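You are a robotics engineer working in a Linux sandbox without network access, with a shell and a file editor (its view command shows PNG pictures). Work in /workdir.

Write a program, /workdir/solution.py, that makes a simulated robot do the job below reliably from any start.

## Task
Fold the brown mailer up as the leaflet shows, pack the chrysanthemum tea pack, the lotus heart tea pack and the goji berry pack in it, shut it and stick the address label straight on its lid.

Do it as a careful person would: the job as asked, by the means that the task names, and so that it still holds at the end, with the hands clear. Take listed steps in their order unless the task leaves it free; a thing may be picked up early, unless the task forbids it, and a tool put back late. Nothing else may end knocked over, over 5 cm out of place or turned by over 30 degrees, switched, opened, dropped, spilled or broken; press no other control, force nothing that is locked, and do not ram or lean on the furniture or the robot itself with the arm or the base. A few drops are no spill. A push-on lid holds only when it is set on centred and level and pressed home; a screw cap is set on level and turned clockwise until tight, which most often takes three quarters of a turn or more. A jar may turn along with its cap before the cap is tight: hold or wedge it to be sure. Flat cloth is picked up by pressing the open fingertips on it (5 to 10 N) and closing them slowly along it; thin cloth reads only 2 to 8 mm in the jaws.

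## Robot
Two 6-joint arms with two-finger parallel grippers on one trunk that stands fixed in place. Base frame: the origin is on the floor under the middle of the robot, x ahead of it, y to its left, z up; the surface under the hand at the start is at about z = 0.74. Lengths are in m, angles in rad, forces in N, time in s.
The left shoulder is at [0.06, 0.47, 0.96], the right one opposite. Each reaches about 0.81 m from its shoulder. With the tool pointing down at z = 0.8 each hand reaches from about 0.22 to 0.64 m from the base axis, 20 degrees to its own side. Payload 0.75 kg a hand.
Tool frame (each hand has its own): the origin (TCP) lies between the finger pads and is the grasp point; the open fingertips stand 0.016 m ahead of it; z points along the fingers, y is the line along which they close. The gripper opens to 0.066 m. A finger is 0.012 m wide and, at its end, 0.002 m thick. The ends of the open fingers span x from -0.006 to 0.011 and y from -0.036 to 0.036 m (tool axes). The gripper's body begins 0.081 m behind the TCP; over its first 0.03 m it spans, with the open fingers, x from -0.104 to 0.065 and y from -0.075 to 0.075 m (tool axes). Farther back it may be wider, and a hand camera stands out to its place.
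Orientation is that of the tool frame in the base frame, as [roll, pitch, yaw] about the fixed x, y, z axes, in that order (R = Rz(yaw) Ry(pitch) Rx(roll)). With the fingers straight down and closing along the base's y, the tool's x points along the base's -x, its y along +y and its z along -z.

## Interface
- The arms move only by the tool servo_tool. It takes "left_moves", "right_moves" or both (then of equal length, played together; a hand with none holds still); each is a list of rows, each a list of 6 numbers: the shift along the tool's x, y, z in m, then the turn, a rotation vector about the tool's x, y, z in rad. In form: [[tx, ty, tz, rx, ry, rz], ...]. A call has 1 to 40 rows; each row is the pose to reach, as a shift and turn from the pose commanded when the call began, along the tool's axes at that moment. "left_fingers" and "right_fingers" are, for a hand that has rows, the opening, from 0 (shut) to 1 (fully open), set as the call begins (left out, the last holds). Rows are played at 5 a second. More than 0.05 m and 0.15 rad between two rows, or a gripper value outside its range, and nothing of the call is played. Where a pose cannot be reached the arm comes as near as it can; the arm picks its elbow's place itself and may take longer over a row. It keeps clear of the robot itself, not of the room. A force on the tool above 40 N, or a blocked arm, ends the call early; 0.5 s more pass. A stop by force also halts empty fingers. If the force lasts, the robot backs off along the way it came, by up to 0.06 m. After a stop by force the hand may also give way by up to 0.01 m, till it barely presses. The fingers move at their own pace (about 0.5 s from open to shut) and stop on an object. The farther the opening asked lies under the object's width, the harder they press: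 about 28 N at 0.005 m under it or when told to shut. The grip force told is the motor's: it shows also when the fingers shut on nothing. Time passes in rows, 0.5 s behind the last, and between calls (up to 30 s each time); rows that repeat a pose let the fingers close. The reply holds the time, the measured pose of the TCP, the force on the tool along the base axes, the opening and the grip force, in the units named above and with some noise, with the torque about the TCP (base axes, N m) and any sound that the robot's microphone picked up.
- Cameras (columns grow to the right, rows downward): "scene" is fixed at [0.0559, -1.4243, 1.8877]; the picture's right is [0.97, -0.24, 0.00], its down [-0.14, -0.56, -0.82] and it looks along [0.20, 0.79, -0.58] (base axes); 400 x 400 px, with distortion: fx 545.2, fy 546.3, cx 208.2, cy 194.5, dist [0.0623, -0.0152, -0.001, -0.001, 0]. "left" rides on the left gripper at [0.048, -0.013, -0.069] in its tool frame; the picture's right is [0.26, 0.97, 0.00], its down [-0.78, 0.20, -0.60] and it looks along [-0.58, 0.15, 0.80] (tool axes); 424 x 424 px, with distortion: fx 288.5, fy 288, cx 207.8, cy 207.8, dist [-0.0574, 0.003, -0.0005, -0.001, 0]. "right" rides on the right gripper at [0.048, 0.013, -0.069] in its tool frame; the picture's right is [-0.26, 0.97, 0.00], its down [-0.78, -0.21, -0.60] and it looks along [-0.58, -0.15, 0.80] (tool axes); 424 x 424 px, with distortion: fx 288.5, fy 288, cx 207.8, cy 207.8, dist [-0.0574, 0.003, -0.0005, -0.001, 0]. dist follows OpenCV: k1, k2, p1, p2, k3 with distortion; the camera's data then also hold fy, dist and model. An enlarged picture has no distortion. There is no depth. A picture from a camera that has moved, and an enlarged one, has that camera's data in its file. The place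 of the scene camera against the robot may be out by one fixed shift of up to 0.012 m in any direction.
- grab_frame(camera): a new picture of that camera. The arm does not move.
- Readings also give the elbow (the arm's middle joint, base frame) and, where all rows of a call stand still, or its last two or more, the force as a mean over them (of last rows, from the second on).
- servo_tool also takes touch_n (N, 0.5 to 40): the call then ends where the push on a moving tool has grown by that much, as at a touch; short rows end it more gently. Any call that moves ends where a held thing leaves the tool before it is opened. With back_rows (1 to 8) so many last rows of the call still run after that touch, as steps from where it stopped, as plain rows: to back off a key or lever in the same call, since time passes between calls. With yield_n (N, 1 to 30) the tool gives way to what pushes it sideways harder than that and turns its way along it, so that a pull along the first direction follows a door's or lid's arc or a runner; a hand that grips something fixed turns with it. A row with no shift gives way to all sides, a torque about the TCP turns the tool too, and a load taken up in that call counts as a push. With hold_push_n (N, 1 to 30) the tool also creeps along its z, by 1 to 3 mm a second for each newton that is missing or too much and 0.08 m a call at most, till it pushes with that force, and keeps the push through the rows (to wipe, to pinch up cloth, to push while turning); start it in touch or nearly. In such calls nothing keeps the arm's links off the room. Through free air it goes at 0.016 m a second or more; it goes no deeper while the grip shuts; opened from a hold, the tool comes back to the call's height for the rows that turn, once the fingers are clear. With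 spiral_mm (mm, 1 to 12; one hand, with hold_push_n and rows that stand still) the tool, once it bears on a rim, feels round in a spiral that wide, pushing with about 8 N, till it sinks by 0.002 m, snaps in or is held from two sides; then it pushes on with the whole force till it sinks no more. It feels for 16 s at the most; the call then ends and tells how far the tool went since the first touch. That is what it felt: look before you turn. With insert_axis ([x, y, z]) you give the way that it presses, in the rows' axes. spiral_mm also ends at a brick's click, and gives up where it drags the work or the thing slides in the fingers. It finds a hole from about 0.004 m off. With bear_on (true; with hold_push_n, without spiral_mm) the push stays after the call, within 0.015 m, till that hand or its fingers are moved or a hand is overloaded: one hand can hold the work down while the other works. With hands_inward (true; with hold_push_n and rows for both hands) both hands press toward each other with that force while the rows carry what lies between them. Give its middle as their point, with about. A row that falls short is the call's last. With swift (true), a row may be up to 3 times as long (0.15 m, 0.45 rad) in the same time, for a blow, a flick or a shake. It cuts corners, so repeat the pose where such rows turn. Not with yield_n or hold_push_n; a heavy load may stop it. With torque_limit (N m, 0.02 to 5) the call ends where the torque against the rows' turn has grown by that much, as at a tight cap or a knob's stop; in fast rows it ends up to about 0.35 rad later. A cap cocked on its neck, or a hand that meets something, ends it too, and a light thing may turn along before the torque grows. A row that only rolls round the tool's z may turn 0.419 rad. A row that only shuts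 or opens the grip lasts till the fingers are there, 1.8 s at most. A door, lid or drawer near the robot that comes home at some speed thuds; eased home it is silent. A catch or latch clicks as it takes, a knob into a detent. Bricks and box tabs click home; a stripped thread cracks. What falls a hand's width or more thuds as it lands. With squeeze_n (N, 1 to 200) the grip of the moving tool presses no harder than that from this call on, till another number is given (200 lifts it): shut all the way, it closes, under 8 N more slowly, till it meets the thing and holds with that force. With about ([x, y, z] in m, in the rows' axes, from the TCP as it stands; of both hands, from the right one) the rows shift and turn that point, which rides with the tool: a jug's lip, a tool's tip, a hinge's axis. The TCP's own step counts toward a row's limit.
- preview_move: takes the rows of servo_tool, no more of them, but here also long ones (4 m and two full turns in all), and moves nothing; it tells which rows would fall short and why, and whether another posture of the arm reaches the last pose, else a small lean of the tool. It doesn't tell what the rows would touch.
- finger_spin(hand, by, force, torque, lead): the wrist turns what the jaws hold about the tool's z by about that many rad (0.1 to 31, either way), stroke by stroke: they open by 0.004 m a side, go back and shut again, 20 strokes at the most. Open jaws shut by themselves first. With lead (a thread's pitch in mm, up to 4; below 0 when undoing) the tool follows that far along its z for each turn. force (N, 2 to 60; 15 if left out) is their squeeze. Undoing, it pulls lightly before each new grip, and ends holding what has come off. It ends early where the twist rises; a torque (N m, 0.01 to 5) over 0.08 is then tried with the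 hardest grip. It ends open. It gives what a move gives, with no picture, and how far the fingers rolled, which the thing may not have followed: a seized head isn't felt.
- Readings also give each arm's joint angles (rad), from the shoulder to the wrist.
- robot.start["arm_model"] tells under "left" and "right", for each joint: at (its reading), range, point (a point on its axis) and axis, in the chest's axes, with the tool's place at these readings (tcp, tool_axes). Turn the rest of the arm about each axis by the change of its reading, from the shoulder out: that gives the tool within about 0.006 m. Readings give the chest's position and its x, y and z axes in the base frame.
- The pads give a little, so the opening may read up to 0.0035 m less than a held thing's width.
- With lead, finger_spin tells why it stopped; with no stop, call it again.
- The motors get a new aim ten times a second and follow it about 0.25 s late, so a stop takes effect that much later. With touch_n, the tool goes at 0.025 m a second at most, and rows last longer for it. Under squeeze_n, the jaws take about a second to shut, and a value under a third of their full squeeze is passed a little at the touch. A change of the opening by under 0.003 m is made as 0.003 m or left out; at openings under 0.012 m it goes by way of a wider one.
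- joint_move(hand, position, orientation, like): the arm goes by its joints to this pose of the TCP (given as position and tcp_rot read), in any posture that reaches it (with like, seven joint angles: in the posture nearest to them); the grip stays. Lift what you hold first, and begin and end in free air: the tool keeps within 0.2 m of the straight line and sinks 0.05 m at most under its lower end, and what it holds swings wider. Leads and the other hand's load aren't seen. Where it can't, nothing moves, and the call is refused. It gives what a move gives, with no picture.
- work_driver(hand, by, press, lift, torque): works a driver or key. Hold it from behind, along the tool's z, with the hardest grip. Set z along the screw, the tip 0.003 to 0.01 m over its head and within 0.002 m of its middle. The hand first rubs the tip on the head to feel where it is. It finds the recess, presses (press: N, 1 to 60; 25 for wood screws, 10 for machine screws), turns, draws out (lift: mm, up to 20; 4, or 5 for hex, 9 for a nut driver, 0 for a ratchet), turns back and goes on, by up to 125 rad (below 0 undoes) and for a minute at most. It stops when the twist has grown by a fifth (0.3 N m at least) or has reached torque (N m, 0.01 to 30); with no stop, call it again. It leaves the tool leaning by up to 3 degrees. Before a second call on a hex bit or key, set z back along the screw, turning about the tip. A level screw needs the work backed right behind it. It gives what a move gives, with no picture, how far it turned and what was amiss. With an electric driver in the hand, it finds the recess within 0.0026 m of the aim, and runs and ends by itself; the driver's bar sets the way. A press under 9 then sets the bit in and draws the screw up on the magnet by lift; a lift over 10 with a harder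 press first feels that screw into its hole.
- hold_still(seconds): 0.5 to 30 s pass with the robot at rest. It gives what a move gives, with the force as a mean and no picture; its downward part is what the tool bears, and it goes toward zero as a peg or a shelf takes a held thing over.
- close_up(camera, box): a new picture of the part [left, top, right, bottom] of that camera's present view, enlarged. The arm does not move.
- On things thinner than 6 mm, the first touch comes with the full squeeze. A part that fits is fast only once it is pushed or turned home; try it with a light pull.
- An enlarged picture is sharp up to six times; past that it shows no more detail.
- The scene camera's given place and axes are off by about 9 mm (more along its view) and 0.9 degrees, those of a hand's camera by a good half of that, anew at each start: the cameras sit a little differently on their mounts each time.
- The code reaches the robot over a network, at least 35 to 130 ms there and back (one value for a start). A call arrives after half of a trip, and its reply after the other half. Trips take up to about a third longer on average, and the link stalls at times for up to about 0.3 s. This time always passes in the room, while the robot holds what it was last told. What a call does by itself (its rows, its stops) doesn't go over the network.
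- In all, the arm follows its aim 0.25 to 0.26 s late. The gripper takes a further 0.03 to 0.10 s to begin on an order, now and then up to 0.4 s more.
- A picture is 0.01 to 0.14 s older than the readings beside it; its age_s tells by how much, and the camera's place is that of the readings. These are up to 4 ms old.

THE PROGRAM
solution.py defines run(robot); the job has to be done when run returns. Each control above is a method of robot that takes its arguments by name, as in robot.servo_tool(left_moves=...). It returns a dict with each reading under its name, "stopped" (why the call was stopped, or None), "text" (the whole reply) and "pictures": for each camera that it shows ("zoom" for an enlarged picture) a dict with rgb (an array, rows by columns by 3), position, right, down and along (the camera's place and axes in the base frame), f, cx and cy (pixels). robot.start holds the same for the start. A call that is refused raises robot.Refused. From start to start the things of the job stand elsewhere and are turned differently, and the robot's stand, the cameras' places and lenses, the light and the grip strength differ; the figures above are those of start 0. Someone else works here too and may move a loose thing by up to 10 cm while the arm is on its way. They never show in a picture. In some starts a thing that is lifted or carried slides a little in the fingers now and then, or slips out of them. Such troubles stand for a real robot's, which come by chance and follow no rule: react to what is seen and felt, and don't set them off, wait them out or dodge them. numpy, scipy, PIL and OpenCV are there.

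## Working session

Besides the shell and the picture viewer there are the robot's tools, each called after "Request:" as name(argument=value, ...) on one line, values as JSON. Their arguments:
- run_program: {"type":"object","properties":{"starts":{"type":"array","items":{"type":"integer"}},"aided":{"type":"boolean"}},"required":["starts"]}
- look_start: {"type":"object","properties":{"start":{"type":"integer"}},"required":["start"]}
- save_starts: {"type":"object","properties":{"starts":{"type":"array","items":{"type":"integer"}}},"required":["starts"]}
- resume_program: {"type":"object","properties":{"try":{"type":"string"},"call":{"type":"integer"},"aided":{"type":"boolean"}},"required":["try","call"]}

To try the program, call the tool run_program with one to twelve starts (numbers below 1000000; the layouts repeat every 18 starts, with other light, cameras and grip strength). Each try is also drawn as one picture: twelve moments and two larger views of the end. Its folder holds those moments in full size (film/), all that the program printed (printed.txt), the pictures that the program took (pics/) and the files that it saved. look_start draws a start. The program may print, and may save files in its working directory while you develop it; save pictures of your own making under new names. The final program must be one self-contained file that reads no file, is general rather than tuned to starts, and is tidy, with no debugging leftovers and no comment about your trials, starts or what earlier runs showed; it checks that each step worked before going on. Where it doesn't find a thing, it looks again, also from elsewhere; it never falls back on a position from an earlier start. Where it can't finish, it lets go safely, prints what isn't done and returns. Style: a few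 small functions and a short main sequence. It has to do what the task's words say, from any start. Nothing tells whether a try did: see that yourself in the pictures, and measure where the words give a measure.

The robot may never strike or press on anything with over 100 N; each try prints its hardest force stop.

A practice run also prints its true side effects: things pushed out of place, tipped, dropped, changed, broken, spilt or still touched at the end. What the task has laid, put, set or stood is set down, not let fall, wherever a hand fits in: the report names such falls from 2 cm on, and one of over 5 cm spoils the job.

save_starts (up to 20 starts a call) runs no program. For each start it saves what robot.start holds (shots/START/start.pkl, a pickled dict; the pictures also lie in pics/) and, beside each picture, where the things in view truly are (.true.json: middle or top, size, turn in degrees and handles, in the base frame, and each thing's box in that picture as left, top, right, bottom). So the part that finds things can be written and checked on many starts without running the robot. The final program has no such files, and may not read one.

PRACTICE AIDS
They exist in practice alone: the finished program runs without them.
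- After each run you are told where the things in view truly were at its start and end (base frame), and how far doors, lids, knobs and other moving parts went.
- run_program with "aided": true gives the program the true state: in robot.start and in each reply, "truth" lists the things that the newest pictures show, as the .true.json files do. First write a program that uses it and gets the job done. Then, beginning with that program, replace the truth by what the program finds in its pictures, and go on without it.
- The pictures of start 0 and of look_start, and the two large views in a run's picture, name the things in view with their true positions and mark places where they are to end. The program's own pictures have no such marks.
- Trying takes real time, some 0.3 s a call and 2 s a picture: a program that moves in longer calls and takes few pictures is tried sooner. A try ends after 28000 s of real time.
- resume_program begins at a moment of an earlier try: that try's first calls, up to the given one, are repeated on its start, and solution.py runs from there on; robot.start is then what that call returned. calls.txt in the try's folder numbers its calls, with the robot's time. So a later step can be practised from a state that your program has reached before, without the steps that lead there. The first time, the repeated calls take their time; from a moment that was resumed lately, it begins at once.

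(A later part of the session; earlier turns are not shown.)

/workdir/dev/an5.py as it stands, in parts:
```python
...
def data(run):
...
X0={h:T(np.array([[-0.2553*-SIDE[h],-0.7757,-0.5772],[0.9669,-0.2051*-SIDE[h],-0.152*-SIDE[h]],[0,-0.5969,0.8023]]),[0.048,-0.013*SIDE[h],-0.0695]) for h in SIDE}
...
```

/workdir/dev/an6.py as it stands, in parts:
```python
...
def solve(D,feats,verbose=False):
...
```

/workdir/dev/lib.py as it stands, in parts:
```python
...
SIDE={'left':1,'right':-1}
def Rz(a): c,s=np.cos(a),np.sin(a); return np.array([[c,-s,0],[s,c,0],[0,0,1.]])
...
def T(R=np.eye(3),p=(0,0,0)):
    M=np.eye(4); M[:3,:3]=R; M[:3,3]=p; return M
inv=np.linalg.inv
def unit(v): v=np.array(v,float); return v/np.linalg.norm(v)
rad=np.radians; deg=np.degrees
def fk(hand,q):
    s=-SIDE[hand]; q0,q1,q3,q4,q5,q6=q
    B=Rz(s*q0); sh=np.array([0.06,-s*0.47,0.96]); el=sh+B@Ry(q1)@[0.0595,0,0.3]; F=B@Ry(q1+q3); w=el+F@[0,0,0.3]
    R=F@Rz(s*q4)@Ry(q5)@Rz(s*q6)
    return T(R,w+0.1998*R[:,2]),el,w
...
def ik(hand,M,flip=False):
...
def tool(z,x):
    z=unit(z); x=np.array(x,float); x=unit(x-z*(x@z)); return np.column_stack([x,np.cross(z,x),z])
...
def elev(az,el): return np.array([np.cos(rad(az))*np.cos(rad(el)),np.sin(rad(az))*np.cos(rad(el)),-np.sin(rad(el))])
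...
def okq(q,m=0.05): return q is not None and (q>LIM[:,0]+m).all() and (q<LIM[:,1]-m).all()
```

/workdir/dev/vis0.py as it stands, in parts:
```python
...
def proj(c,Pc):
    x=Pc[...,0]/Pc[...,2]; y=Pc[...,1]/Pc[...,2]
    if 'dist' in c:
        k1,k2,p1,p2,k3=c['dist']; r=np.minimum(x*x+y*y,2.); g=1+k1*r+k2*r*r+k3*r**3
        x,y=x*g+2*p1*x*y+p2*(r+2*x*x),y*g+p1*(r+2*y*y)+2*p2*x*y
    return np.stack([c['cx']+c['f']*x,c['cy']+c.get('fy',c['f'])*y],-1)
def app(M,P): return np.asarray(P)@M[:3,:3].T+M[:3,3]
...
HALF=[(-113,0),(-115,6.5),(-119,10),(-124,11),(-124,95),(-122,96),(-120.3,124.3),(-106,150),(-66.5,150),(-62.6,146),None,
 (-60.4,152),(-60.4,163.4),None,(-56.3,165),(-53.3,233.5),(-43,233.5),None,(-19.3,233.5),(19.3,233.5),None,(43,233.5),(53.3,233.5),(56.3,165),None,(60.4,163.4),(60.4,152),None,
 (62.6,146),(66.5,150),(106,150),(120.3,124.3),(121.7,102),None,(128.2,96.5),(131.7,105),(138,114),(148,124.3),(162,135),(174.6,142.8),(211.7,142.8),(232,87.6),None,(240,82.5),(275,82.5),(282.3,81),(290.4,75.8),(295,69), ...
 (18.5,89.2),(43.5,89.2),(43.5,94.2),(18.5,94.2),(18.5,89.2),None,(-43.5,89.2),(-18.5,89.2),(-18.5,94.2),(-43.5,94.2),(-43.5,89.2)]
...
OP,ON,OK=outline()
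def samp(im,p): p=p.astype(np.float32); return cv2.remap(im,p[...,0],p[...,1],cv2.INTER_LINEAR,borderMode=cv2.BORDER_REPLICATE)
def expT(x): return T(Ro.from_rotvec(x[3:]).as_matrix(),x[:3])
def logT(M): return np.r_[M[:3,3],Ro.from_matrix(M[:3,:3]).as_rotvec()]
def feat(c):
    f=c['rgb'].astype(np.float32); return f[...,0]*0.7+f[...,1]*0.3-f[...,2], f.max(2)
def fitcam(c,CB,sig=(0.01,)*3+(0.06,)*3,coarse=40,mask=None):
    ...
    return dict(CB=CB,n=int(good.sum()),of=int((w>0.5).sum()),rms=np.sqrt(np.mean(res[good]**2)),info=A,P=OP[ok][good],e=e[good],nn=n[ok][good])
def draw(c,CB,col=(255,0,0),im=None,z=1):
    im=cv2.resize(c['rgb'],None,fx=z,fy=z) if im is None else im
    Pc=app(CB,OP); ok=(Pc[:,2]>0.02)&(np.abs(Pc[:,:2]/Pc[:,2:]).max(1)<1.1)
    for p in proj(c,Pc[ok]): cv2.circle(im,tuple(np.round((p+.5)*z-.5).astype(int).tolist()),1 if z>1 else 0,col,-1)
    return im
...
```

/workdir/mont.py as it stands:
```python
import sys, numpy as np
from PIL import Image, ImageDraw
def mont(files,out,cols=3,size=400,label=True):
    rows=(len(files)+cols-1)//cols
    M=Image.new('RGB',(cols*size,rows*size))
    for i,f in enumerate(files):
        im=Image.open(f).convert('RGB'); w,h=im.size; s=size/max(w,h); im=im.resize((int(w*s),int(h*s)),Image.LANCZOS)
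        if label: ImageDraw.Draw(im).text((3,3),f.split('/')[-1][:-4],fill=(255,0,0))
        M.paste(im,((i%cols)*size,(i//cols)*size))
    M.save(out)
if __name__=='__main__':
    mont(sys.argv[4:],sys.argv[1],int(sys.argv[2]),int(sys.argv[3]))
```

```bash
cd /workdir; cat > dev/sel.py <<'EOF'
from an5 import *
rng=np.random.default_rng(1); h='right'; s=-1
c=dict(f=288.5,cx=207.8,cy=207.8)
FM=np.ones((424,424),bool); m=np.zeros((424,424),np.uint8); cv2.fillPoly(m,[np.array([(0,215),(115,155),(130,190),(80,424),(0,424)]),np.array([(424,105),(310,103),(310,145),(424,380)])],1); FM=m==0
def info(q,B):
    def pr(x):
        Pc=app(inv(fk(h,q+x[:6])[0]@X0[h]@expT(x[6:12]))@B@expT(np.array([x[12],x[13],0,0,0,x[14]])),OP); return proj(c,Pc),Pc
    p,Pc=pr(np.zeros(15)); ok=(Pc[:,2]>0.05)&(p>5).all(1)&(p<419).all(1); ok[ok]=FM[p[ok,1].astype(int),p[ok,0].astype(int)]
    if ok.sum()<130: return None
    J=np.stack([(pr(np.eye(15)[k]*1e-5)[0]-p)[ok].ravel()/1e-5 for k in range(15)],1); return J.T@J/1.5**2
Bs=[T(Rz(rad(a)),[x,y,0.74]) for x,y,a in [(0.33,0.13,-29),(0.35,-0.09,27),(0.28,0,0)]]
C=[]
while len(C)<400:
    p=np.array([rng.uniform(0.26,0.46),s*rng.uniform(0.10,0.3),rng.uniform(0.88,1.03)]).round(2)
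    az,el,a=rng.integers(0,36)*10,rng.integers(9,19)*5,rng.integers(0,12)*30; M=T(tool(elev(az,el),[np.cos(rad(a)),np.sin(rad(a)),0]),p); q=ik(h,M)
    if not okq(q,0.15) or abs(q[3])>1.4 or abs(q[5])>1.7 or q[4]<0.4 or q[2]<0.6: continue
    pts=app(M,[[-0.115,0,-0.13],[0.07,0,-0.07],[0,0.08,-0.09],[0,-0.08,-0.09],[0,0,-0.2]])
    if pts[:,1].max()>-0.06 or pts[:,0].max()>0.52: continue
    I=[info(q,B) for B in Bs]
    if any(i is None for i in I): continue
    C.append((q,I,p,az,el,a))
W=[]
while len(W)<40:
    p=np.array([rng.uniform(0.2,0.5),s*rng.uniform(0.,0.25),rng.uniform(0.76,0.9)]); a=rng.uniform(0,6.3); M=T(tool(elev(rng.uniform(0,180),rng.uniform(40,90)),[np.cos(a),np.sin(a),0]),p); q=ik(h,M)
    if okq(q): 
        f=lambda x:(inv(Bs[2]@expT(np.array([x[12],x[13],0,0,0,x[14]])))@fk(h,q+x[:6])[0])[:3,3]; W.append(np.stack([(f(np.eye(15)[k]*1e-5)-f(np.zeros(15)))/1e-5 for k in range(15)],1))
W=np.vstack(W); P0=np.diag(1/np.array([.015,.005,.008,.025,.035,.015,.001,.001,.001,.01,.01,.01,.02,.02,.05])**2)
def cost(S): return np.mean([np.sqrt(np.trace(W@inv(P0+sum(C[i][1][k] for i in S))@W.T)/40) for k in range(3)])*1000
S=[]
for n in range(6):
    S.append(min(range(len(C)),key=lambda i:cost(S+[i]))); print(cost(S),C[S[-1]][0].round(2),C[S[-1]][2:])
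EOF
python3 dev/sel.py
```

```text
5.19240254955833 [0.82 0.27 1.67 0.11 1.06 0.26] (array([ 0.35, -0.13,  0.93]), np.int64(80), np.int64(80), np.int64(210))
3.654008312223029 [ 1.21  0.27  1.99 -0.99  0.98 -0.66] (array([ 0.33, -0.15,  0.9 ]), np.int64(350), np.int64(45), np.int64(330))
3.1865250164595 [0.49 0.45 1.66 0.73 1.43 0.07] (array([ 0.34, -0.17,  0.91]), np.int64(140), np.int64(45), np.int64(180))
3.0941365965544 [ 0.17 -0.02  2.52  1.13  0.88 -1.58] (array([ 0.29, -0.29,  0.88]), np.int64(90), np.int64(45), np.int64(240))
3.049281828239929 [ 0.51  0.69  1.23  0.58  1.76 -1.01] (array([ 0.38, -0.17,  0.91]), np.int64(160), np.int64(45), np.int64(270))
3.034622011605526 [ 1.18  0.13  2.21 -1.3   0.47 -0.18] (array([ 0.3 , -0.11,  0.9 ]), np.int64(30), np.int64(45), np.int64(330))
```

```bash
cd /workdir; cat > dev/an10.py <<'EOF'
from an5 import *
for run in ['runs/007_start3','runs/007_start5']:
  D=data(run)
  for mode in ['','scale','uv','f','base','scale f','scale base','len']:
    def res(x,h,d):
        o=3+12*(h=='right'); e=x[27:]; c=dict(d['c']); P=d['P'].copy(); k=int(h=='right')
        if 'scale' in mode: P[:,:2]*=1+e[0]
        if 'uv' in mode: P[:,:2]*=1+e[:2]
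        if 'f' in mode: c['f']*=1+e[2+k]; c['fy']*=1+e[2+k]; c['cx']+=e[4+k]*300; c['cy']+=e[6+k]*300
        M,el,w=fk(h,d['q']+x[o:o+6])
        if 'base' in mode: M[:3,3]+=e[8+3*k:11+3*k]
        if 'len' in mode: M[:3,3]+=e[8+3*k]*unit(el-[0.06,SIDE[h]*.47,.96])+e[9+3*k]*unit(w-el)
        C=M@d['X']@expT(x[o+6:o+12])
        return ((proj(c,app(inv(C)@d['B']@expT(np.array([x[0],x[1],0,0,0,x[2]])),P))-d['e'])*d['nn']).sum(1)
    for h in SIDE:
        for d in D[h]: d['q']=ik(h,d['M']); d['X']=inv(d['M'])@d['C']
    f=lambda x:np.concatenate([res(x,h,d)[::3] for h in SIDE for d in D[h]]+[x/0.05])
    x=np.zeros(41)
    for it in range(4):
        r=f(x); J=np.stack([(f(x+1e-5*np.eye(41)[k])-r)/1e-5 for k in range(41)],1); x-=np.linalg.lstsq(J,r,rcond=None)[0]
    print(run[-6:],mode,'rms',f(x).std().round(3),(x[:3]*1000).round(1),(x[27:]*1000).round(1).tolist())
EOF
python3 dev/an10.py
```

```text
start3  rms 0.457 [ 5.4  4.2 19.5] [0.0, 0.0, 0.0, 0.0, 0.0, 0.0, 0.0, 0.0, 0.0, 0.0, 0.0, 0.0, 0.0, 0.0]
start3 scale rms 0.455 [ 5.6  4.2 19.4] [1.5, 0.0, 0.0, 0.0, 0.0, 0.0, 0.0, 0.0, 0.0, 0.0, 0.0, 0.0, 0.0, 0.0]
start3 uv rms 0.455 [ 5.6  4.2 19.5] [1.7, 1.4, 0.0, 0.0, 0.0, 0.0, 0.0, 0.0, 0.0, 0.0, 0.0, 0.0, 0.0, 0.0]
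start3 f rms 0.446 [ 5.6  4.2 19.3] [-0.0, -0.0, 4.7, 1.9, -2.9, -3.8, 3.8, 1.3, 0.0, 0.0, 0.0, 0.0, 0.0, 0.0]
start3 base rms 0.452 [ 4.3  1.8 11.2] [-0.0, 0.0, 0.0, -0.0, -0.0, -0.0, -0.0, -0.0, 2.4, -0.3, -0.3, -5.4, 0.3, 1.1]
start3 scale f rms 0.444 [ 5.7  4.2 19.3] [1.3, -0.0, 4.0, 2.2, -3.2, -3.5, 3.1, 0.9, 0.0, 0.0, 0.0, 0.0, 0.0, 0.0]
start3 scale base rms 0.45 [ 4.2  1.9 11.2] [1.5, 0.0, -0.0, 0.0, -0.0, 0.0, 0.0, -0.0, 2.3, -0.0, -0.3, -5.5, 0.2, 1.1]
start3 len rms 0.451 [ 5.3  3.5 18.8] [0.0, 0.0, 0.0, 0.0, -0.0, 0.0, 0.0, 0.0, -0.1, 0.7, 0.0, -0.9, -0.2, 0.0]
start5  rms 0.377 [ 7.5  1.2 14.3] [0.0, 0.0, 0.0, 0.0, 0.0, 0.0, 0.0, 0.0, 0.0, 0.0, 0.0, 0.0, 0.0, 0.0]
start5 scale rms 0.377 [ 7.5  1.2 14.3] [0.5, 0.0, 0.0, 0.0, 0.0, 0.0, 0.0, 0.0, 0.0, 0.0, 0.0, 0.0, 0.0, 0.0]
start5 uv rms 0.373 [ 7.5  1.2 14.3] [1.1, 0.1, 0.0, 0.0, 0.0, 0.0, 0.0, 0.0, 0.0, 0.0, 0.0, 0.0, 0.0, 0.0]
start5 f rms 0.37 [ 7.5  1.2 14.2] [-0.0, -0.0, 1.0, 3.7, -1.9, -0.3, -2.3, 0.6, 0.0, 0.0, 0.0, 0.0, 0.0, 0.0]
start5 base rms 0.357 [ 4.3 -1.6 -1.2] [0.0, -0.0, 0.0, -0.0, 0.0, 0.0, 0.0, -0.0, 4.8, 1.2, 1.8, -10.1, 0.3, -0.3]
start5 scale f rms 0.37 [ 7.5  1.2 14.2] [0.6, -0.0, 0.8, 3.6, -2.0, -0.3, -2.5, 0.3, 0.0, 0.0, 0.0, 0.0, 0.0, 0.0]
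start5 scale base rms 0.356 [ 4.4 -1.7 -1.1] [1.2, 0.0, 0.0, -0.0, -0.0, 0.0, -0.0, 0.0, 4.9, 1.2, 1.8, -10.0, 0.0, -0.3]
start5 len rms 0.357 [ 6.8  1.9 15.5] [0.0, 0.0, -0.0, -0.0, -0.0, 0.0, -0.0, -0.0, -0.5, -1.1, 0.0, -0.2, 0.1, 0.0]
```

```bash
cd /workdir
cat > dev/core.py <<'EOF'
import numpy as np, cv2
from scipy.spatial.transform import Rotation as Ro
SIDE={'left':1,'right':-1}
OTHER={'left':'right','right':'left'}
inv=np.linalg.inv; norm=np.linalg.norm; rad=np.radians; deg=np.degrees
def Rz(a): c,s=np.cos(a),np.sin(a); return np.array([[c,-s,0],[s,c,0],[0,0,1.]])
def Ry(a): c,s=np.cos(a),np.sin(a); return np.array([[c,0,s],[0,1,0],[-s,0,c]])
def Rx(a): c,s=np.cos(a),np.sin(a); return np.array([[1,0,0],[0,c,-s],[0,s,c]])
def T(R=np.eye(3),p=(0,0,0)):
    M=np.eye(4); M[:3,:3]=R; M[:3,3]=p; return M
def expT(x): return T(cv2.Rodrigues(np.array(x[3:],float))[0],x[:3])
def logT(M): return np.r_[M[:3,3],Ro.from_matrix(M[:3,:3]).as_rotvec()]
def app(M,P): return np.asarray(P)@M[:3,:3].T+M[:3,3]
def unit(v): v=np.array(v,float); return v/norm(v)
def tool(z,x):
    z=unit(z); x=np.array(x,float); x=unit(x-z*(x@z)); return np.column_stack([x,np.cross(z,x),z])
def elev(az,el): return np.array([np.cos(rad(az))*np.cos(rad(el)),np.sin(rad(az))*np.cos(rad(el)),-np.sin(rad(el))])
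def interp(A,B,ds=0.02,da=0.12,n=None):
    rv=logT(inv(A)@B)[3:]; d=B[:3,3]-A[:3,3]
    if n is None: n=max(1,int(np.ceil(max(norm(d)/ds,norm(rv)/da))))
    return [T(A[:3,:3]@cv2.Rodrigues(rv*k/n)[0],A[:3,3]+d*k/n) for k in range(1,n+1)]
LIM=np.array([[-3.054,3.054],[-1.815,1.2217],[0.035,3.1067],[-3.054,3.054],[-1.8326,2.199],[-3.054,3.054]])
def chain(hand,q):
    s=-SIDE[hand]; B=Rz(s*q[0]); sh=np.array([0.06,-s*0.47,0.96]); el=sh+B@Ry(q[1])@[0.0595,0,0.3]; F=B@Ry(q[1]+q[2]); w=el+F@[0,0,0.3]
    R=F@Rz(s*q[3])@Ry(q[4])@Rz(s*q[5])
    return T(R,w+0.1998*R[:,2]),sh,el,w
def fk(hand,q): return chain(hand,q)[0]
def ik(hand,M,near=None):
    s=-SIDE[hand]; R=M[:3,:3]; w=M[:3,3]-0.1998*R[:,2]-[0.06,-s*0.47,0.96]
    a=np.arctan2(w[1],w[0]); L=np.hypot(0.0595,0.3); b=np.arctan2(0.0595,0.3); c=(w@w-L*L-0.09)/(2*L*0.3)
    if abs(c)>1: return None
    e=np.arccos(c); q1=np.arctan2(np.hypot(w[0],w[1]),w[2])-np.arctan2(0.3*np.sin(e),L+0.3*np.cos(e))-b
    W=(Rz(a)@Ry(q1+e+b)).T@R
    Q=[np.array([s*a,q1,e+b,s*np.arctan2(g*W[1,2],g*W[0,2]),g*np.arccos(np.clip(W[2,2],-1,1)),s*np.arctan2(g*W[2,1],-g*W[2,0])]) for g in (1,-1)]
    if near is None: return Q[0]
    return min((near+(q-near+np.pi)%(2*np.pi)-np.pi for q in Q),key=lambda q:np.abs(q-near).sum())
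def okq(q,m=0.05): return q is not None and (q>LIM[:,0]+m).all() and (q<LIM[:,1]-m).all()
def gravity(h,q):
    M,sh,el,w=chain(h,q); d=Rz(-SIDE[h]*q[0])[:,0]
    return 9.81*((0.6*(el-sh)+0.75*((el+w)/2-sh)+0.9*(w+0.1*M[:3,2]-sh))@d)
def friction(h,q):
    g=gravity(h,q); return np.array([2.5,6+1.5*g,9,2,3.5,3.5])/1000,np.array([0,2.6*g-10,0,0,0,0])/1000
class Unreachable(Exception): pass
DOWN=tool([0,0,-1],[-1,0,0])
class Rig:
    def __init__(s,robot):
        s.robot=robot; s.last=robot.start
        s.off={h:np.zeros(6) for h in SIDE}; s.mount={}; s.bias={h:np.zeros(6) for h in SIDE}; s.way={h:np.zeros(6) for h in SIDE}
        s.cmd={h:T(DOWN,s.read(h)[:3,3]) for h in SIDE}; s.aim={h:s.readq(h) for h in SIDE}
    def call(s,name,**k):
        r=getattr(s.robot,name)(**k)
        if 'left_position' in r: s.last=r
        return r
    def read(s,h): return T(Ro.from_euler('xyz',s.last[h+'_tcp_rot']).as_matrix(),s.last[h+'_position'])
    def readq(s,h):
        q=np.delete(s.last[h+'_joint angles'],2); p=ik(h,s.read(h),q)
        return p if p is not None and np.abs(p-q).max()<0.02 else q
    def q(s,h): return s.readq(h)+s.off[h]
    def pose(s,h): return fk(h,s.q(h))
    def goal(s,h): return fk(h,s.aim[h]+s.off[h])
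    def joints(s,h,poses):
        q=s.aim[h]+s.off[h]; out=[]
        for M in poses:
            q=ik(h,M,q)
            if q is None or not okq(q-s.off[h],0.0): raise Unreachable(f'{h} {M[:3,3]} {q}')
            out.append(q)
        return out
    def playq(s,paths,**k):
        n=max(map(len,paths.values())); cmds={}; aims={}
        for h,p in paths.items():
            cmds[h]=[]; aims[h]=[]; a=s.aim[h]; way=s.way[h]
            for q in list(p)+[p[-1]]*(n-len(p)):
                q=q-s.off[h]; way=np.clip(way+(q-a)/0.003,-1,1); a=q; F,sag=friction(h,q)
                cmds[h].append(fk(h,q+F*way-sag+s.bias[h])); aims[h].append((a,way))
        rows=[]; at=dict(s.cmd)
        for i in range(n):
            m=max(len(interp(at[h],cmds[h][i],0.048,0.145)) for h in paths); parts={h:interp(at[h],cmds[h][i],n=m) for h in paths}
            rows+=[(i,{h:parts[h][j] for h in paths}) for j in range(m)]; at=rows[-1][1]
        for i in range(0,len(rows),40):
            part=rows[i:i+40]
            r=s.call('servo_tool',**k,**{h+'_moves':[logT(inv(s.cmd[h])@c[h]).tolist() for _,c in part] for h in paths})
            for h in paths: s.cmd[h]=part[-1][1][h]; s.aim[h],s.way[h]=aims[h][part[-1][0]]
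            if r['stopped']:
                s.say('STOP',r['stopped'])
                for h in paths: s.cmd[h]=s.read(h); s.aim[h]=s.readq(h); s.bias[h]=np.zeros(6); s.way[h]=np.zeros(6)
                return False
        return True
    def line(s,h,goals,ds=0.025,da=0.12):
        A=s.goal(h); out=[]
        for B in goals if isinstance(goals,list) else [goals]: out+=interp(A,B,ds,da); A=B
        return s.joints(h,out)
    def swing(s,h,goals,ds=0.04,da=0.135):
        qa=s.aim[h]+s.off[h]; out=[]
        for G in goals if isinstance(goals,list) else [goals]:
            qb=ik(h,G) if G.ndim==2 else G
            if not okq(qb,0.0): raise Unreachable(f'{h} {G} {qb}')
            Q=np.linspace(qa,qb,41); P=[fk(h,q) for q in Q]; cost=np.cumsum([0]+[max(norm(d[:3])/ds,norm(d[3:])/da) for d in (logT(inv(a)@b) for a,b in zip(P,P[1:]))])
            n=max(1,int(np.ceil(cost[-1]))); out+=[qa+(qb-qa)*t for t in np.interp(np.arange(1,n+1)/n*cost[-1],cost,np.linspace(0,1,41))]; qa=qb
        return out
    def go(s,ds=0.025,da=0.12,**k): return s.playq({h:s.line(h,k.pop(h),ds,da) for h in SIDE if h in k},**k)
    def fly(s,**k): return s.playq({h:s.swing(h,k.pop(h)) for h in SIDE if h in k},**k)
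    def grip(s,n=2,**k): return s.playq({h:[s.aim[h]+s.off[h]]*n for h in k},**{h+'_fingers':w for h,w in k.items()})
    def trim(s,*hands,n=3,tol=0.0012):
        for i in range(n):
            todo=[h for h in hands if norm(s.pose(h)[:3,3]-s.goal(h)[:3,3])>tol]
            if not todo: break
            for h in todo:
                e=s.aim[h]-s.readq(h); F,_=friction(h,s.aim[h]); s.bias[h]=s.bias[h]+e*(np.abs(e)>0.001)
                back=(e*s.way[h]<0)&(np.abs(e)>0.004); s.way[h]=np.where(back,-s.way[h],s.way[h]); s.bias[h]-=back*e*0.0
            s.playq({h:[s.aim[h]+s.off[h]] for h in todo})
    def pic(s,cam): return s.call('grab_frame',camera=cam)['pictures'][cam]
    def say(s,*a): pass
# ---- vision
def camT(c): return T(Ro.from_matrix(np.column_stack([c['right'],c['down'],c['along']])).as_matrix(),c['position'])
def proj(c,Pc):
    x=Pc[...,0]/Pc[...,2]; y=Pc[...,1]/Pc[...,2]
    if 'dist' in c:
        k1,k2,p1,p2,k3=c['dist']; r=np.minimum(x*x+y*y,2.); g=1+k1*r+k2*r*r+k3*r**3
        x,y=x*g+2*p1*x*y+p2*(r+2*x*x),y*g+p1*(r+2*y*y)+2*p2*x*y
    return np.stack([c['cx']+c['f']*x,c['cy']+c.get('fy',c['f'])*y],-1)
EOF
python3 - <<'EOF'
s=open('/workdir/dev/vis0.py').read()
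a=s.index('HALF='); b=s.index('def draw')
t=s[a:b].replace("def expT(x): return T(Ro.from_rotvec(x[3:]).as_matrix(),x[:3])\n","").replace("def logT(M): return np.r_[M[:3,3],Ro.from_matrix(M[:3,:3]).as_rotvec()]\n","")
open('/workdir/dev/core.py','a').write(t+'''
def finger_edges(w):
    out=[]; t=np.linspace(0.12,0.9,10)[:,None]
    for s in (1,-1):
        A=np.array([0.008,s*(w/2+0.002),0.0155]); Ai=np.array([0.008,s*w/2,0.0155]); Bi=np.array([-0.0018,s*w/2,0.0155]); mid=np.array([0.003,s*(w/2+0.003),0])
        out+=[(a+t*(b-a),mid) for a,b in [(A,A+0.035*np.array([0.198,s*0.442,-1])),(Ai,Bi),(Bi,Bi+0.04*np.array([-0.364,s*0.101,-1]))]]
    return out
def fit_fingers(pics,X,w):
    """camera mount from the outline of the open fingers; returns mount and information"""
    c=pics[0]; V=cv2.GaussianBlur(np.mean([p['rgb'].mean(2) for p in pics],0).astype(np.float32),(0,0),0.7); E=finger_edges(w); P=np.vstack([e for e,m in E]); x=np.zeros(6)
    prior=np.diag(1/np.array([.005]*3+[.012]*3)**2); at=lambda x,P:proj(c,app(inv(X@expT(x)),P))
    for rng in [45,30,20,12,6,4,3]:
        p=at(x,P); N=[]
        for e,m in E:
            a=at(x,e); d=a[-1]-a[0]; n=unit([-d[1],d[0]]); N+=[n*np.sign(n@(a[0]-at(x,m)))]*len(e)
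        N=np.array(N); s=np.arange(-rng,rng+.1,.25); f=samp(V,p[:,None]+N[:,None]*s[None,:,None]); g=(f[:,8:]-f[:,:-8])*(f[:,:-8]<90)
        off=s[4:-4][g.argmax(1)]; w=(g.max(1)>15)&(p>3).all(1)&(p<V.shape[0]-4).all(1)
        J=np.stack([((at(x+1e-5*d,P)-p)*N).sum(1)/1e-5 for d in np.eye(6)],1); dx=np.zeros(6)
        for it in range(5):
            ww=w/(1+((off-J@dx)/(rng/5))**2)/(1+rng/5)**2; A=J.T@(J*ww[:,None]); dx=np.linalg.solve(A+prior,J.T@(ww*off)-prior@x)
        x=x+dx
    return X@expT(x),A
def nominal_mount(h):
    s=SIDE[h]; return T(Ro.from_matrix([[0.256*s,-0.7758,-0.5767],[0.9667,0.2055*s,0.1525*s],[0,-0.5966,0.8026]]).as_matrix(),[0.0478,-0.0127*s,-0.0696])
def planar(x): return T(Rz(x[2]),[x[0],x[1],0])
def solve_calibration(views,fingers,B0):
    sig=np.r_[.05,.05,.2,np.tile([.015,.005,.008,.025,.04,.02,.005,.005,.005,.012,.012,.012],2)]; x=np.zeros(27); at={'left':3,'right':15}
    def errors(x):
        out=[]
        for h,q,f in views:
            o=at[h]; out.append(logT(inv(fk(h,q+x[o:o+6])@nominal_mount(h)@expT(x[o+6:o+12]))@B0@planar(x)@inv(f['CB'])))
        return out+[logT(inv(fingers[h][0])@nominal_mount(h)@expT(x[at[h]+6:at[h]+12])) for h in SIDE]
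    W=[inv(inv(f['info'])*0.3+np.diag([2e-7]*3+[2e-6]*3)) for h,q,f in views]+[fingers[h][1] for h in SIDE]
    for it in range(7):
        e=np.array(errors(x))
        if it<3: J=np.stack([(np.array(errors(x+1e-5*d))-e)/1e-5 for d in np.eye(27)],2)
        A=np.diag(1/sig**2); g=-x/sig**2; chi=[a@w@a for a,w in zip(e,W)]
        for a,j,w,c in zip(e,J,W,chi): w=w/(1+c/15*(it>1)); A+=j.T@w@j; g-=j.T@w@a
        x+=np.linalg.solve(A,g)
    return B0@planar(x),{h:x[at[h]:at[h]+6] for h in SIDE},{h:nominal_mount(h)@expT(x[at[h]+6:at[h]+12]) for h in SIDE},np.array(chi)
LOOKS=[((0.30,-0.14,1.02),150,68,180),((0.34,-0.17,0.91),140,45,180),((0.38,-0.17,0.91),160,45,270),((0.29,-0.29,0.89),90,48,240),((0.35,-0.13,0.93),80,80,210),((0.33,-0.15,0.92),350,52,330)]
def mirror(M,h): 
    if h=='right': return M
    S=np.diag([1.,-1,1,1]); return S@M@S
def calibrate(g,B0):
    views=[]; pics={h:[] for h in SIDE}
    for p,az,el,a in LOOKS:
        M=T(tool(elev(az,el),elev(a,0)),p); g.fly(left=mirror(M,'left'),right=M,left_fingers=1,right_fingers=1); g.call('hold_still',seconds=0.5)
        for h in SIDE:
            c=g.pic(h); pics[h].append(c); f=fitcam(c,inv(camT(c))@B0)
            g.say('view',h,f and (f['n'],f['of']))
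            if f and f['n']>60 and f['n']>0.85*f['of']: views.append((h,g.readq(h),f))
    fingers={h:fit_fingers(pics[h],nominal_mount(h),g.last[h+'_width']) for h in SIDE}
    B,g.off,g.mount,chi=solve_calibration(views,fingers,B0); g.say('calib',chi.round(0),g.off,logT(inv(B0)@B))
    return B
''')
EOF
cat > dev/dev.py <<'EOF'
# ---- development harness
import pickle, os, traceback
np.set_printoptions(precision=3,suppress=True,linewidth=220)
class Dev(Rig):
    KEEP=None
    def __init__(s,robot):
        s.f=open('log.txt','w'); s.log=[('start',{},robot.start)]; s.truth=robot.start.get('truth'); s.n0=0; s.marks={}
        super().__init__(robot); s.scene=robot.start['pictures'].get('scene'); s.fix=np.eye(4)
    def say(s,*a): print(*a,file=s.f,flush=True)
    def call(s,name,**k):
        r=super().call(name,**k)
        if 'truth' in r: s.truth=r['truth']
        s.log.append((name,k,dict(r,state=s.last,pose={h:s.pose(h) for h in SIDE},goal={h:s.goal(h) for h in SIDE})))
        return r
    def n(s): return s.n0+len(s.log)-1
    def mark(s,name):
        s.call('hold_still',seconds=0.5); s.say('MARK',name,s.n(),'t',s.last['clock'])
        d={k:v for k,v in s.__dict__.items() if k not in('robot','f','log')}; d['n0']=s.n(); pickle.dump(d,open(f'mark_{name}.pkl','wb'))
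    def resume(s,run,name):
        last=s.last; s.__dict__.update(pickle.load(open(f'/workdir/runs/{run}/mark_{name}.pkl','rb'))); s.last=last
    def thing(s,n):
        for t in s.truth or []:
            if t['name']==n: return t
    def tbox(s):
        m=s.thing('brown mailer'); return s.fix@T(Rz(rad(m['yaw']+90)),[m['centre'][0],m['centre'][1],0.74])
    def zoom(s,P,half,cam='scene'):
        c=s.scene; p=app(inv(camT(c)),P); u,v=proj(c,p); h=min(half*c['f']/p[2],199); u=np.clip(u,h,399-h); v=np.clip(v,h,399-h)
        return s.call('close_up',camera=cam,box=[u-h,v-h,u+h,v+h])['pictures']['zoom']
    def st(s,tag,*hands,tip=(0.003,0,0.0155)):
        m=s.thing('brown mailer'); ab=lambda n:''.join(w[0] for w in n.split()[2:]).upper(); o=f'{tag} #{s.n()}'
        B=s.tbox() if m else s.B
        for h in hands: o+=f' {h[0]}{(app(inv(B)@s.pose(h),tip)*1000).round(1)} F{np.round(s.last[h+"_ft_force"]).astype(int)} w{s.last[h+"_width"]*1000:.1f}'
        if m: o+=f" box{(logT(inv(s.B)@B)[[0,1]]*1000).round().astype(int)}{deg(logT(inv(s.B)@B)[5]):.0f} t{m['tilt']} z{m['centre'][2]*1000-740:.0f} "+' '.join(f"{ab(t['name'])}={t['now']:.0f}" for t in sorted(s.truth,key=lambda t:t['name']) if 'now' in t and abs(t['now'])>0.6)
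        if 'sound' in s.last['text']: o+=' SOUND '+[l for l in s.last['text'].split('\n') if 'sound' in l][0]
        s.say(o)
    def begin(s):
        B0=s.tbox(); s.B=calibrate(s,B0); s.fix=s.B@inv(B0); s.mark('cal')
def run(robot):
    g=Dev(robot)
    try: main(g)
    except Exception: g.say(traceback.format_exc())
    finally: pickle.dump(g.log,open('log.pkl','wb'))
def at(B,p,z,x,tip=(0.003,0,0.0155)):
    R=tool(z,x); return B@T(R,np.array(p)/1000-R@tip)
EOF
cat > mk.sh <<'EOF'
#!/bin/bash
cd /workdir; cat dev/core.py dev/dev.py "$@" > solution.py; python3 -m py_compile solution.py
EOF
cat > dev/e5.py <<'EOF'
def main(g):
    g.begin(); B=g.B
    L=lambda p:at(B,p,elev(-90,60),[-1,0,0])
    R=lambda p,e=50:at(B,p,elev(90,e),[-1,0,0])
    g.fly(left=L([0,40,120]),right=R([0,-246,150]),left_fingers=0,right_fingers=0); g.st('fly','left','right')
    g.go(left=L([0,40,20]),right=R([0,-246,20])); g.st('low','left','right')
    g.trim('left','right'); g.st('trim','left','right')
    g.go(left=L([0,40,-5]),right=R([0,-246,0]),ds=0.006); g.st('down','left','right')
    g.pic('scene'); g.mark('down')
    for v in [-240,-236,-233,-230,-227]:
        g.go(right=R([0,v,0])); g.st(f'v{v}','right')
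    g.pic('right'); g.zoom(app(B,[0,-0.2,0]),0.1)
    for z in [4,8,16,24]:
        g.go(right=R([0,-227+z*0.2,z])); g.st(f'z{z}','right')
    g.pic('right'); g.zoom(app(B,[0,-0.2,0]),0.1)
    for v,z in [(-200,25),(-170,30),(-140,35),(-120,40),(-105,40),(-95,40)]:
        g.go(right=R([0,v,z]),ds=0.01); g.st(f'v{v}','right')
    g.zoom(app(B,[0,-0.1,0.05]),0.15)
    g.go(right=R([0,-200,80]),ds=0.02); g.st('back','right')
    g.call('hold_still',seconds=3); g.st('wait')
    g.zoom(app(B,[0,-0.1,0.05]),0.15)
EOF
./mk.sh dev/e5.py
```

```text
(no output)
```

Request:
run_program(starts=[3], aided=true)

```text
start 3: the program ran to its end; ended at 55 s after 56 calls; force stops 2, the hardest at 42 N; side effects: tp box is still touched; picture: runs/008_start3/film.png
truly, at the start (base frame, m): brown mailer middle [0.328, -0.001, 0.741], turned -94.0 degrees; chrysanthemum tea pack middle [0.521, 0.203, 0.756], turned -4.0 degrees; brown mailer inside top [0.332, -0.001, 0.743], turned -94.0 degrees; lotus heart tea pack middle [0.532, 0.29, 0.756], turned -11.0 degrees; goji berry pack middle [0.543, 0.378, 0.756], turned -5.0 degrees; address label middle [0.382, -0.39, 0.815], turned -79.0 degrees; brown mailer left inner wall middle [0.34, 0.201, 0.742], turned to -0.0 degrees (shut 90.0, open 0.0); brown mailer left wall top middle [0.338, 0.165, 0.742], turned to -0.0 degrees (shut 90.0, open 0.0); brown mailer left outer wall middle [0.336, 0.13, 0.741], turned to 0.0 degrees (shut 90.0, open 0.0); brown mailer right front ear middle [0.23, -0.117, 0.741], turned to -0.0 degrees (shut 90.0, open 0.0); brown mailer right outer wall middle [0.32, -0.132, 0.741], turned to 0.0 degrees (shut 90.0, open 0.0); brown mailer front wall middle [0.237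, 0.005, 0.741], turned to 0.0 degrees (shut 90.0, open 0.0); brown mailer right wall top middle [0.318, -0.168, 0.741], turned to -0.0 degrees (shut 90.0, open 0.0); brown mailer left back ear middle [0.425, 0.114, 0.741], turned to 0.0 degrees (shut 90.0, open 0.0); brown mailer left front ear middle [0.245, 0.125, 0.741], turned to -0.0 degrees (shut 90.0, open 0.0); brown mailer right inner wall middle [0.316, -0.203, 0.741], turned to -0.0 degrees (shut 90.0, open 0.0)
truly, at the end (base frame, m): brown mailer middle [0.332, 0.004, 0.741], turned -93.0 degrees; chrysanthemum tea pack middle [0.521, 0.203, 0.756], turned -4.0 degrees; brown mailer inside top [0.336, 0.003, 0.743], turned -93.0 degrees; lotus heart tea pack middle [0.532, 0.29, 0.756], turned -11.0 degrees; goji berry pack middle [0.543, 0.378, 0.756], turned -5.0 degrees; address label middle [0.382, -0.39, 0.815], turned -79.0 degrees; brown mailer right inner wall middle [0.321, -0.198, 0.742], turned to 0.0 degrees (shut 90.0, open 0.0); brown mailer left outer wall middle [0.339, 0.134, 0.741], turned to -0.0 degrees (shut 90.0, open 0.0); brown mailer back wall middle [0.424, -0.001, 0.741], turned to -0.0 degrees (shut 90.0, open 0.0); brown mailer right wall top middle [0.323, -0.163, 0.742], turned to -0.0 degrees (shut 90.0, open 0.0); brown mailer front wall middle [0.241, 0.009, 0.742], turned to 0.0 degrees (shut 90.0, open 0.0); brown mailer left back ear middle [0.429, 0.12, 0.742], turned to 0.0 degrees (shut 90.0, open 0.0); brown mailer right outer wall middle [0.325, -0.127, 0.742], turned to 0.0 degrees (shut 90.0, open 0.0); brown mailer left front ear middle [0.249, 0.13, 0.742], turned to 0.0 degrees (shut 90.0, open 0.0); brown mailer left wall top middle [0.341, 0.17, 0.741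], turned to 0.0 degrees (shut 90.0, open 0.0); brown mailer right front ear middle [0.235, -0.113, 0.742], turned to 0.0 degrees (shut 90.0, open 0.0)
truly, parts that move: brown mailer left inner wall turns from 90 (shut) to 0 (open) degrees: -0 at the start, -0 to -0 on the way, -0 at the end; brown mailer left wall top turns from 90 (shut) to 0 (open) degrees: -0 at the start, -0 to -0 on the way, 0 at the end; brown mailer left outer wall turns from 90 (shut) to 0 (open) degrees: 0 at the start, 0 to 0 on the way, -0 at the end; brown mailer right front ear turns from 90 (shut) to 0 (open) degrees: -0 at the start, -0 to -0 on the way, 0 at the end; brown mailer right outer wall turns from 90 (shut) to 0 (open) degrees: 0 at the start, 0 to 0 on the way, 0 at the end; brown mailer front wall turns from 90 (shut) to 0 (open) degrees: 0 at the start, 0 to 0 on the way, 0 at the end; brown mailer right wall top turns from 90 (shut) to 0 (open) degrees: -0 at the start, -0 to -0 on the way, -0 at the end; brown mailer left back ear turns from 90 (shut) to 0 (open) degrees: 0 at the start, 0 to 0 on the way, 0 at the end
```

```bash
cd /workdir; cat > last.sh <<'EOF'
#!/bin/bash
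# last.sh [ncols size skip]: log + montage of the last run
cd /workdir; d=$(ls -d runs/* | tail -1); echo $d; grep -v "^view" $d/log.txt | cut -c1-230
f=$(ls $d/pics/*.png | grep -v "/000_" | tail -n ${3:-12}); [ -n "$f" ] && python3 mont.py pics/a.png ${1:-3} ${2:-400} $f
EOF
chmod +x last.sh; ./last.sh 3 400 6
```

```text
runs/008_start3
calib [ 3.  2.  3.  9.  4.  1.  5.  4.  3.  2.  7. 12.  1.  1.] {'left': array([-0.007,  0.002, -0.005, -0.008,  0.004,  0.02 ]), 'right': array([ 0.006,  0.003, -0.   ,  0.02 , -0.061, -0.007])} [0.006 0.004 0.    0.    0.    0.0
MARK cal 25 t 23.0
fly #26 l[ -2.1  42.9 117.8] F[-3  3  1] w0.0 r[  -2.3 -247.5  150.9] F[ 4  1 -2] w0.0 box[0 0]0 t0 z1 
low #27 l[-1.4 43.1 18.9] F[ 1 -2  2] w0.0 r[  -0.7 -246.9   23.7] F[-4  0  3] w0.0 box[0 0]0 t0 z1 
trim #30 l[ 1.6 40.7 19.7] F[-2  2  2] w0.0 r[  -4.8 -247.7   17.5] F[ 3  1 -1] w0.0 box[0 0]0 t0 z1 
down #31 l[ 1.5 40.2  3.6] F[-3  7 12] w0.0 r[  -7.9 -244.2    0.8] F[-9 -7 13] w0.0 box[ 1 -3]1 t0 z2 
MARK down 33 t 34.6
v-240 #34 r[  -7.6 -241.5    0.9] F[ -6 -20  21] w0.0 box[ 2 -4]1 t0 z1 
STOP stopped in row 1 (right hand): the force on the tool passed its limit at 42 N (the readings are from after the stop); the commanded pose is now the measured one
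v-236 #35 r[  -5.6 -238.3    4. ] F[1 0 1] w0.0 box[ 2 -4]1 t0 z1 
STOP stopped in row 1 (right hand): the force on the tool passed its limit at 40 N (the readings are from after the stop); the commanded pose is now the measured one
v-233 #36 r[  -6.2 -237.3    2. ] F[1 1 0] w0.0 box[ 2 -4]1 t0 z1 
v-230 #37 r[  -5.8 -232.8    2.1] F[ -6 -12  13] w0.0 box[ 3 -1]1 t0 z1 
v-227 #38 r[  -5.2 -232.8    2.6] F[ -6 -10  13] w0.2 box[4 3]1 t0 z1 
z4 #41 r[  -6.1 -231.5    3. ] F[ 2  0 -4] w0.0 box[4 4]1 t0 z1 
z8 #42 r[  -5.7 -230.8    6.9] F[ 2  0 -4] w0.0 box[4 5]1 t0 z1 
z16 #43 r[  -7.2 -228.4   14.3] F[ 3  1 -4] w0.0 box[4 5]1 t0 z1 
z24 #44 r[  -9.7 -228.8   21.4] F[ 4  1 -5] w0.0 box[4 5]1 t0 z1 
v-200 #47 r[  -7.8 -206.6   24.4] F[-4 -2  2] w0.0 box[4 5]1 t0 z1 
v-170 #48 r[  -7.3 -178.3   28.8] F[-3 -3  3] w0.0 box[4 5]1 t0 z1 
v-140 #49 r[  -8.3 -146.8   34.6] F[-3 -3  1] w0.0 box[4 5]1 t0 z1 
v-120 #50 r[  -7.6 -127.4   38.6] F[-4 -2  2] w0.0 box[4 5]1 t0 z1 
v-105 #51 r[  -6.4 -112.3   37.9] F[-3 -3  2] w0.0 box[4 5]1 t0 z1 
v-95 #52 r[  -6.7 -103.    37.2] F[-3 -4  1] w0.0 box[4 5]1 t0 z1 
back #54 r[  -7.8 -206.3   77.8] F[ 3  2 -4] w0.0 box[4 5]1 t0 z1 
wait #55 box[4 5]1 t0 z1 
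```

View /workdir/pics/a.png

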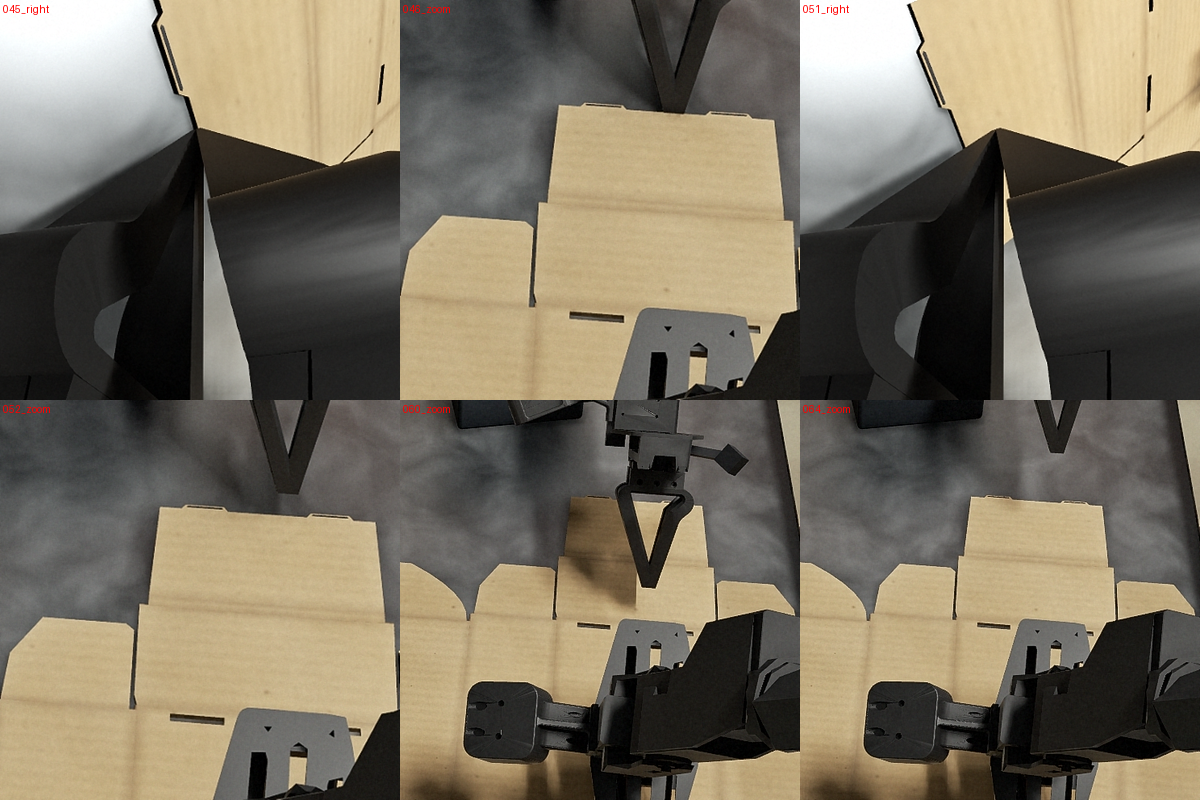

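```bash
cd /workdir; cat > dev/e6.py <<'EOF'
def main(g):
    def raw(Q,n=1,**k):
        C={h:fk(h,Q[h]) for h in Q}; g.call('servo_tool',**k,**{h+'_moves':[logT(inv(g.cmd[h])@M).tolist() for M in interp(g.cmd[h],C[h],n=n)] for h in Q})
        g.cmd.update(C)
    R=[]
    for P in [dict(left=at(T(),[330,40,860],elev(-90,60),[-1,0,0]),right=at(T(),[310,-240,860],elev(90,50),[-1,0,0])),dict(right=at(T(),[450,-100,860],elev(90,80),[-1,0,0]),left=at(T(),[260,200,860],elev(-90,90),[-1,0,0]))]:
        g.fly(**P); q0={h:ik(h,g.cmd[h]) for h in SIDE}
        for d in list(range(0,45,5))+[40,40]+list(range(35,-41,-5))+[-40,-40]+list(range(-35,11,5))+[12,14,16,18,20,22,24,26,-20,-20,20,20,-20,-21,-22,-23,-24,-25,-26]:
            Q={h:q0[h]+d/1000*np.array([.5,1,-1,.5,.5,.5]) for h in SIDE}; raw(Q)
            R.append((d,{h:(g.readq(h)-q0[h])*1000 for h in SIDE},{h:g.last[h+'_ft_force'] for h in SIDE}))
    pickle.dump(R,open('R.pkl','wb'))
EOF
./mk.sh dev/e6.py
```

```text
(no output)
```

Request:
run_program(starts=[3])

```text
start 3: the program ran to its end; ended at 93 s after 118 calls; force stops 0; side effects: none; picture: runs/009_start3/film.png
truly, at the start (base frame, m): brown mailer middle [0.328, -0.001, 0.741], turned -94.0 degrees; chrysanthemum tea pack middle [0.521, 0.203, 0.756], turned -4.0 degrees; brown mailer inside top [0.332, -0.001, 0.743], turned -94.0 degrees; lotus heart tea pack middle [0.532, 0.29, 0.756], turned -11.0 degrees; goji berry pack middle [0.543, 0.378, 0.756], turned -5.0 degrees; address label middle [0.382, -0.39, 0.815], turned -79.0 degrees; brown mailer left inner wall middle [0.34, 0.201, 0.742], turned to -0.0 degrees (shut 90.0, open 0.0); brown mailer left wall top middle [0.338, 0.165, 0.742], turned to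 -0.0 degrees (shut 90.0, open 0.0); brown mailer left outer wall middle [0.336, 0.13, 0.741], turned to 0.0 degrees (shut 90.0, open 0.0); brown mailer right front ear middle [0.23, -0.117, 0.741], turned to -0.0 degrees (shut 90.0, open 0.0); brown mailer right outer wall middle [0.32, -0.132, 0.741], turned to 0.0 degrees (shut 90.0, open 0.0); brown mailer front wall middle [0.237, 0.005, 0.741], turned to 0.0 degrees (shut 90.0, open 0.0); brown mailer right wall top middle [0.318, -0.168, 0.741], turned to -0.0 degrees (shut 90.0, open 0.0); brown mailer left back ear middle [0.425, 0.114, 0.741], turned to 0.0 degrees (shut 90.0, open 0.0); brown mailer left front ear middle [0.245, 0.125, 0.741], turned to -0.0 degrees (shut 90.0, open 0.0); brown mailer right inner wall middle [0.316, -0.203, 0.741], turned to -0.0 degrees (shut 90.0, open 0.0)
truly, at the end (base frame, m): brown mailer middle [0.328, -0.001, 0.741], turned -94.0 degrees; chrysanthemum tea pack middle [0.521, 0.203, 0.756], turned -4.0 degrees; lotus heart tea pack middle [0.532, 0.29, 0.756], turned -11.0 degrees; goji berry pack middle [0.543, 0.378, 0.756], turned -5.0 degrees; address label middle [0.382, -0.39, 0.815], turned -79.0 degrees; brown mailer right back ear middle [0.41, -0.128, 0.741], turned to 0.0 degrees (shut 90.0, open 0.0); brown mailer right lid wing middle [0.503, -0.123, 0.741], turned to 0.0 degrees (shut 90.0, open 0.0); brown mailer left inner wall middle [0.34, 0.201, 0.742], turned to -0.0 degrees (shut 90.0, open 0.0); brown mailer back wall middle [0.419, -0.007, 0.741], turned to -0.0 degrees (shut 90.0, open 0.0); brown mailer left front ear middle [0.245, 0.125, 0.741], turned to -0.0 degrees (shut 90.0, open 0.0); brown mailer left wall top middle [0.338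, 0.165, 0.742], turned to -0.0 degrees (shut 90.0, open 0.0); brown mailer lid middle [0.509, -0.012, 0.741], turned to -0.0 degrees (shut 90.0, open 0.0); brown mailer left outer wall middle [0.336, 0.13, 0.741], turned to 0.0 degrees (shut 90.0, open 0.0); brown mailer right outer wall middle [0.32, -0.132, 0.741], turned to 0.0 degrees (shut 90.0, open 0.0); brown mailer right wall top middle [0.318, -0.168, 0.741], turned to -0.0 degrees (shut 90.0, open 0.0); brown mailer tuck flap middle [0.595, -0.018, 0.741], turned to -0.0 degrees (shut 90.0, open 0.0)
truly, parts that move: brown mailer left inner wall turns from 90 (shut) to 0 (open) degrees: -0 at the start, -0 to -0 on the way, -0 at the end; brown mailer left wall top turns from 90 (shut) to 0 (open) degrees: -0 at the start, -0 to -0 on the way, -0 at the end; brown mailer left outer wall turns from 90 (shut) to 0 (open) degrees: 0 at the start, 0 to 0 on the way, 0 at the end; brown mailer right front ear turns from 90 (shut) to 0 (open) degrees: -0 at the start, -0 to -0 on the way, -0 at the end; brown mailer right outer wall turns from 90 (shut) to 0 (open) degrees: 0 at the start, 0 to 0 on the way, 0 at the end; brown mailer front wall turns from 90 (shut) to 0 (open) degrees: 0 at the start, 0 to 0 on the way, 0 at the end; brown mailer right wall top turns from 90 (shut) to 0 (open) degrees: -0 at the start, -0 to -0 on the way, -0 at the end; brown mailer left back ear turns from 90 (shut) to 0 (open) degrees: 0 at the start, 0 to 0 on the way, 0 at the end
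```

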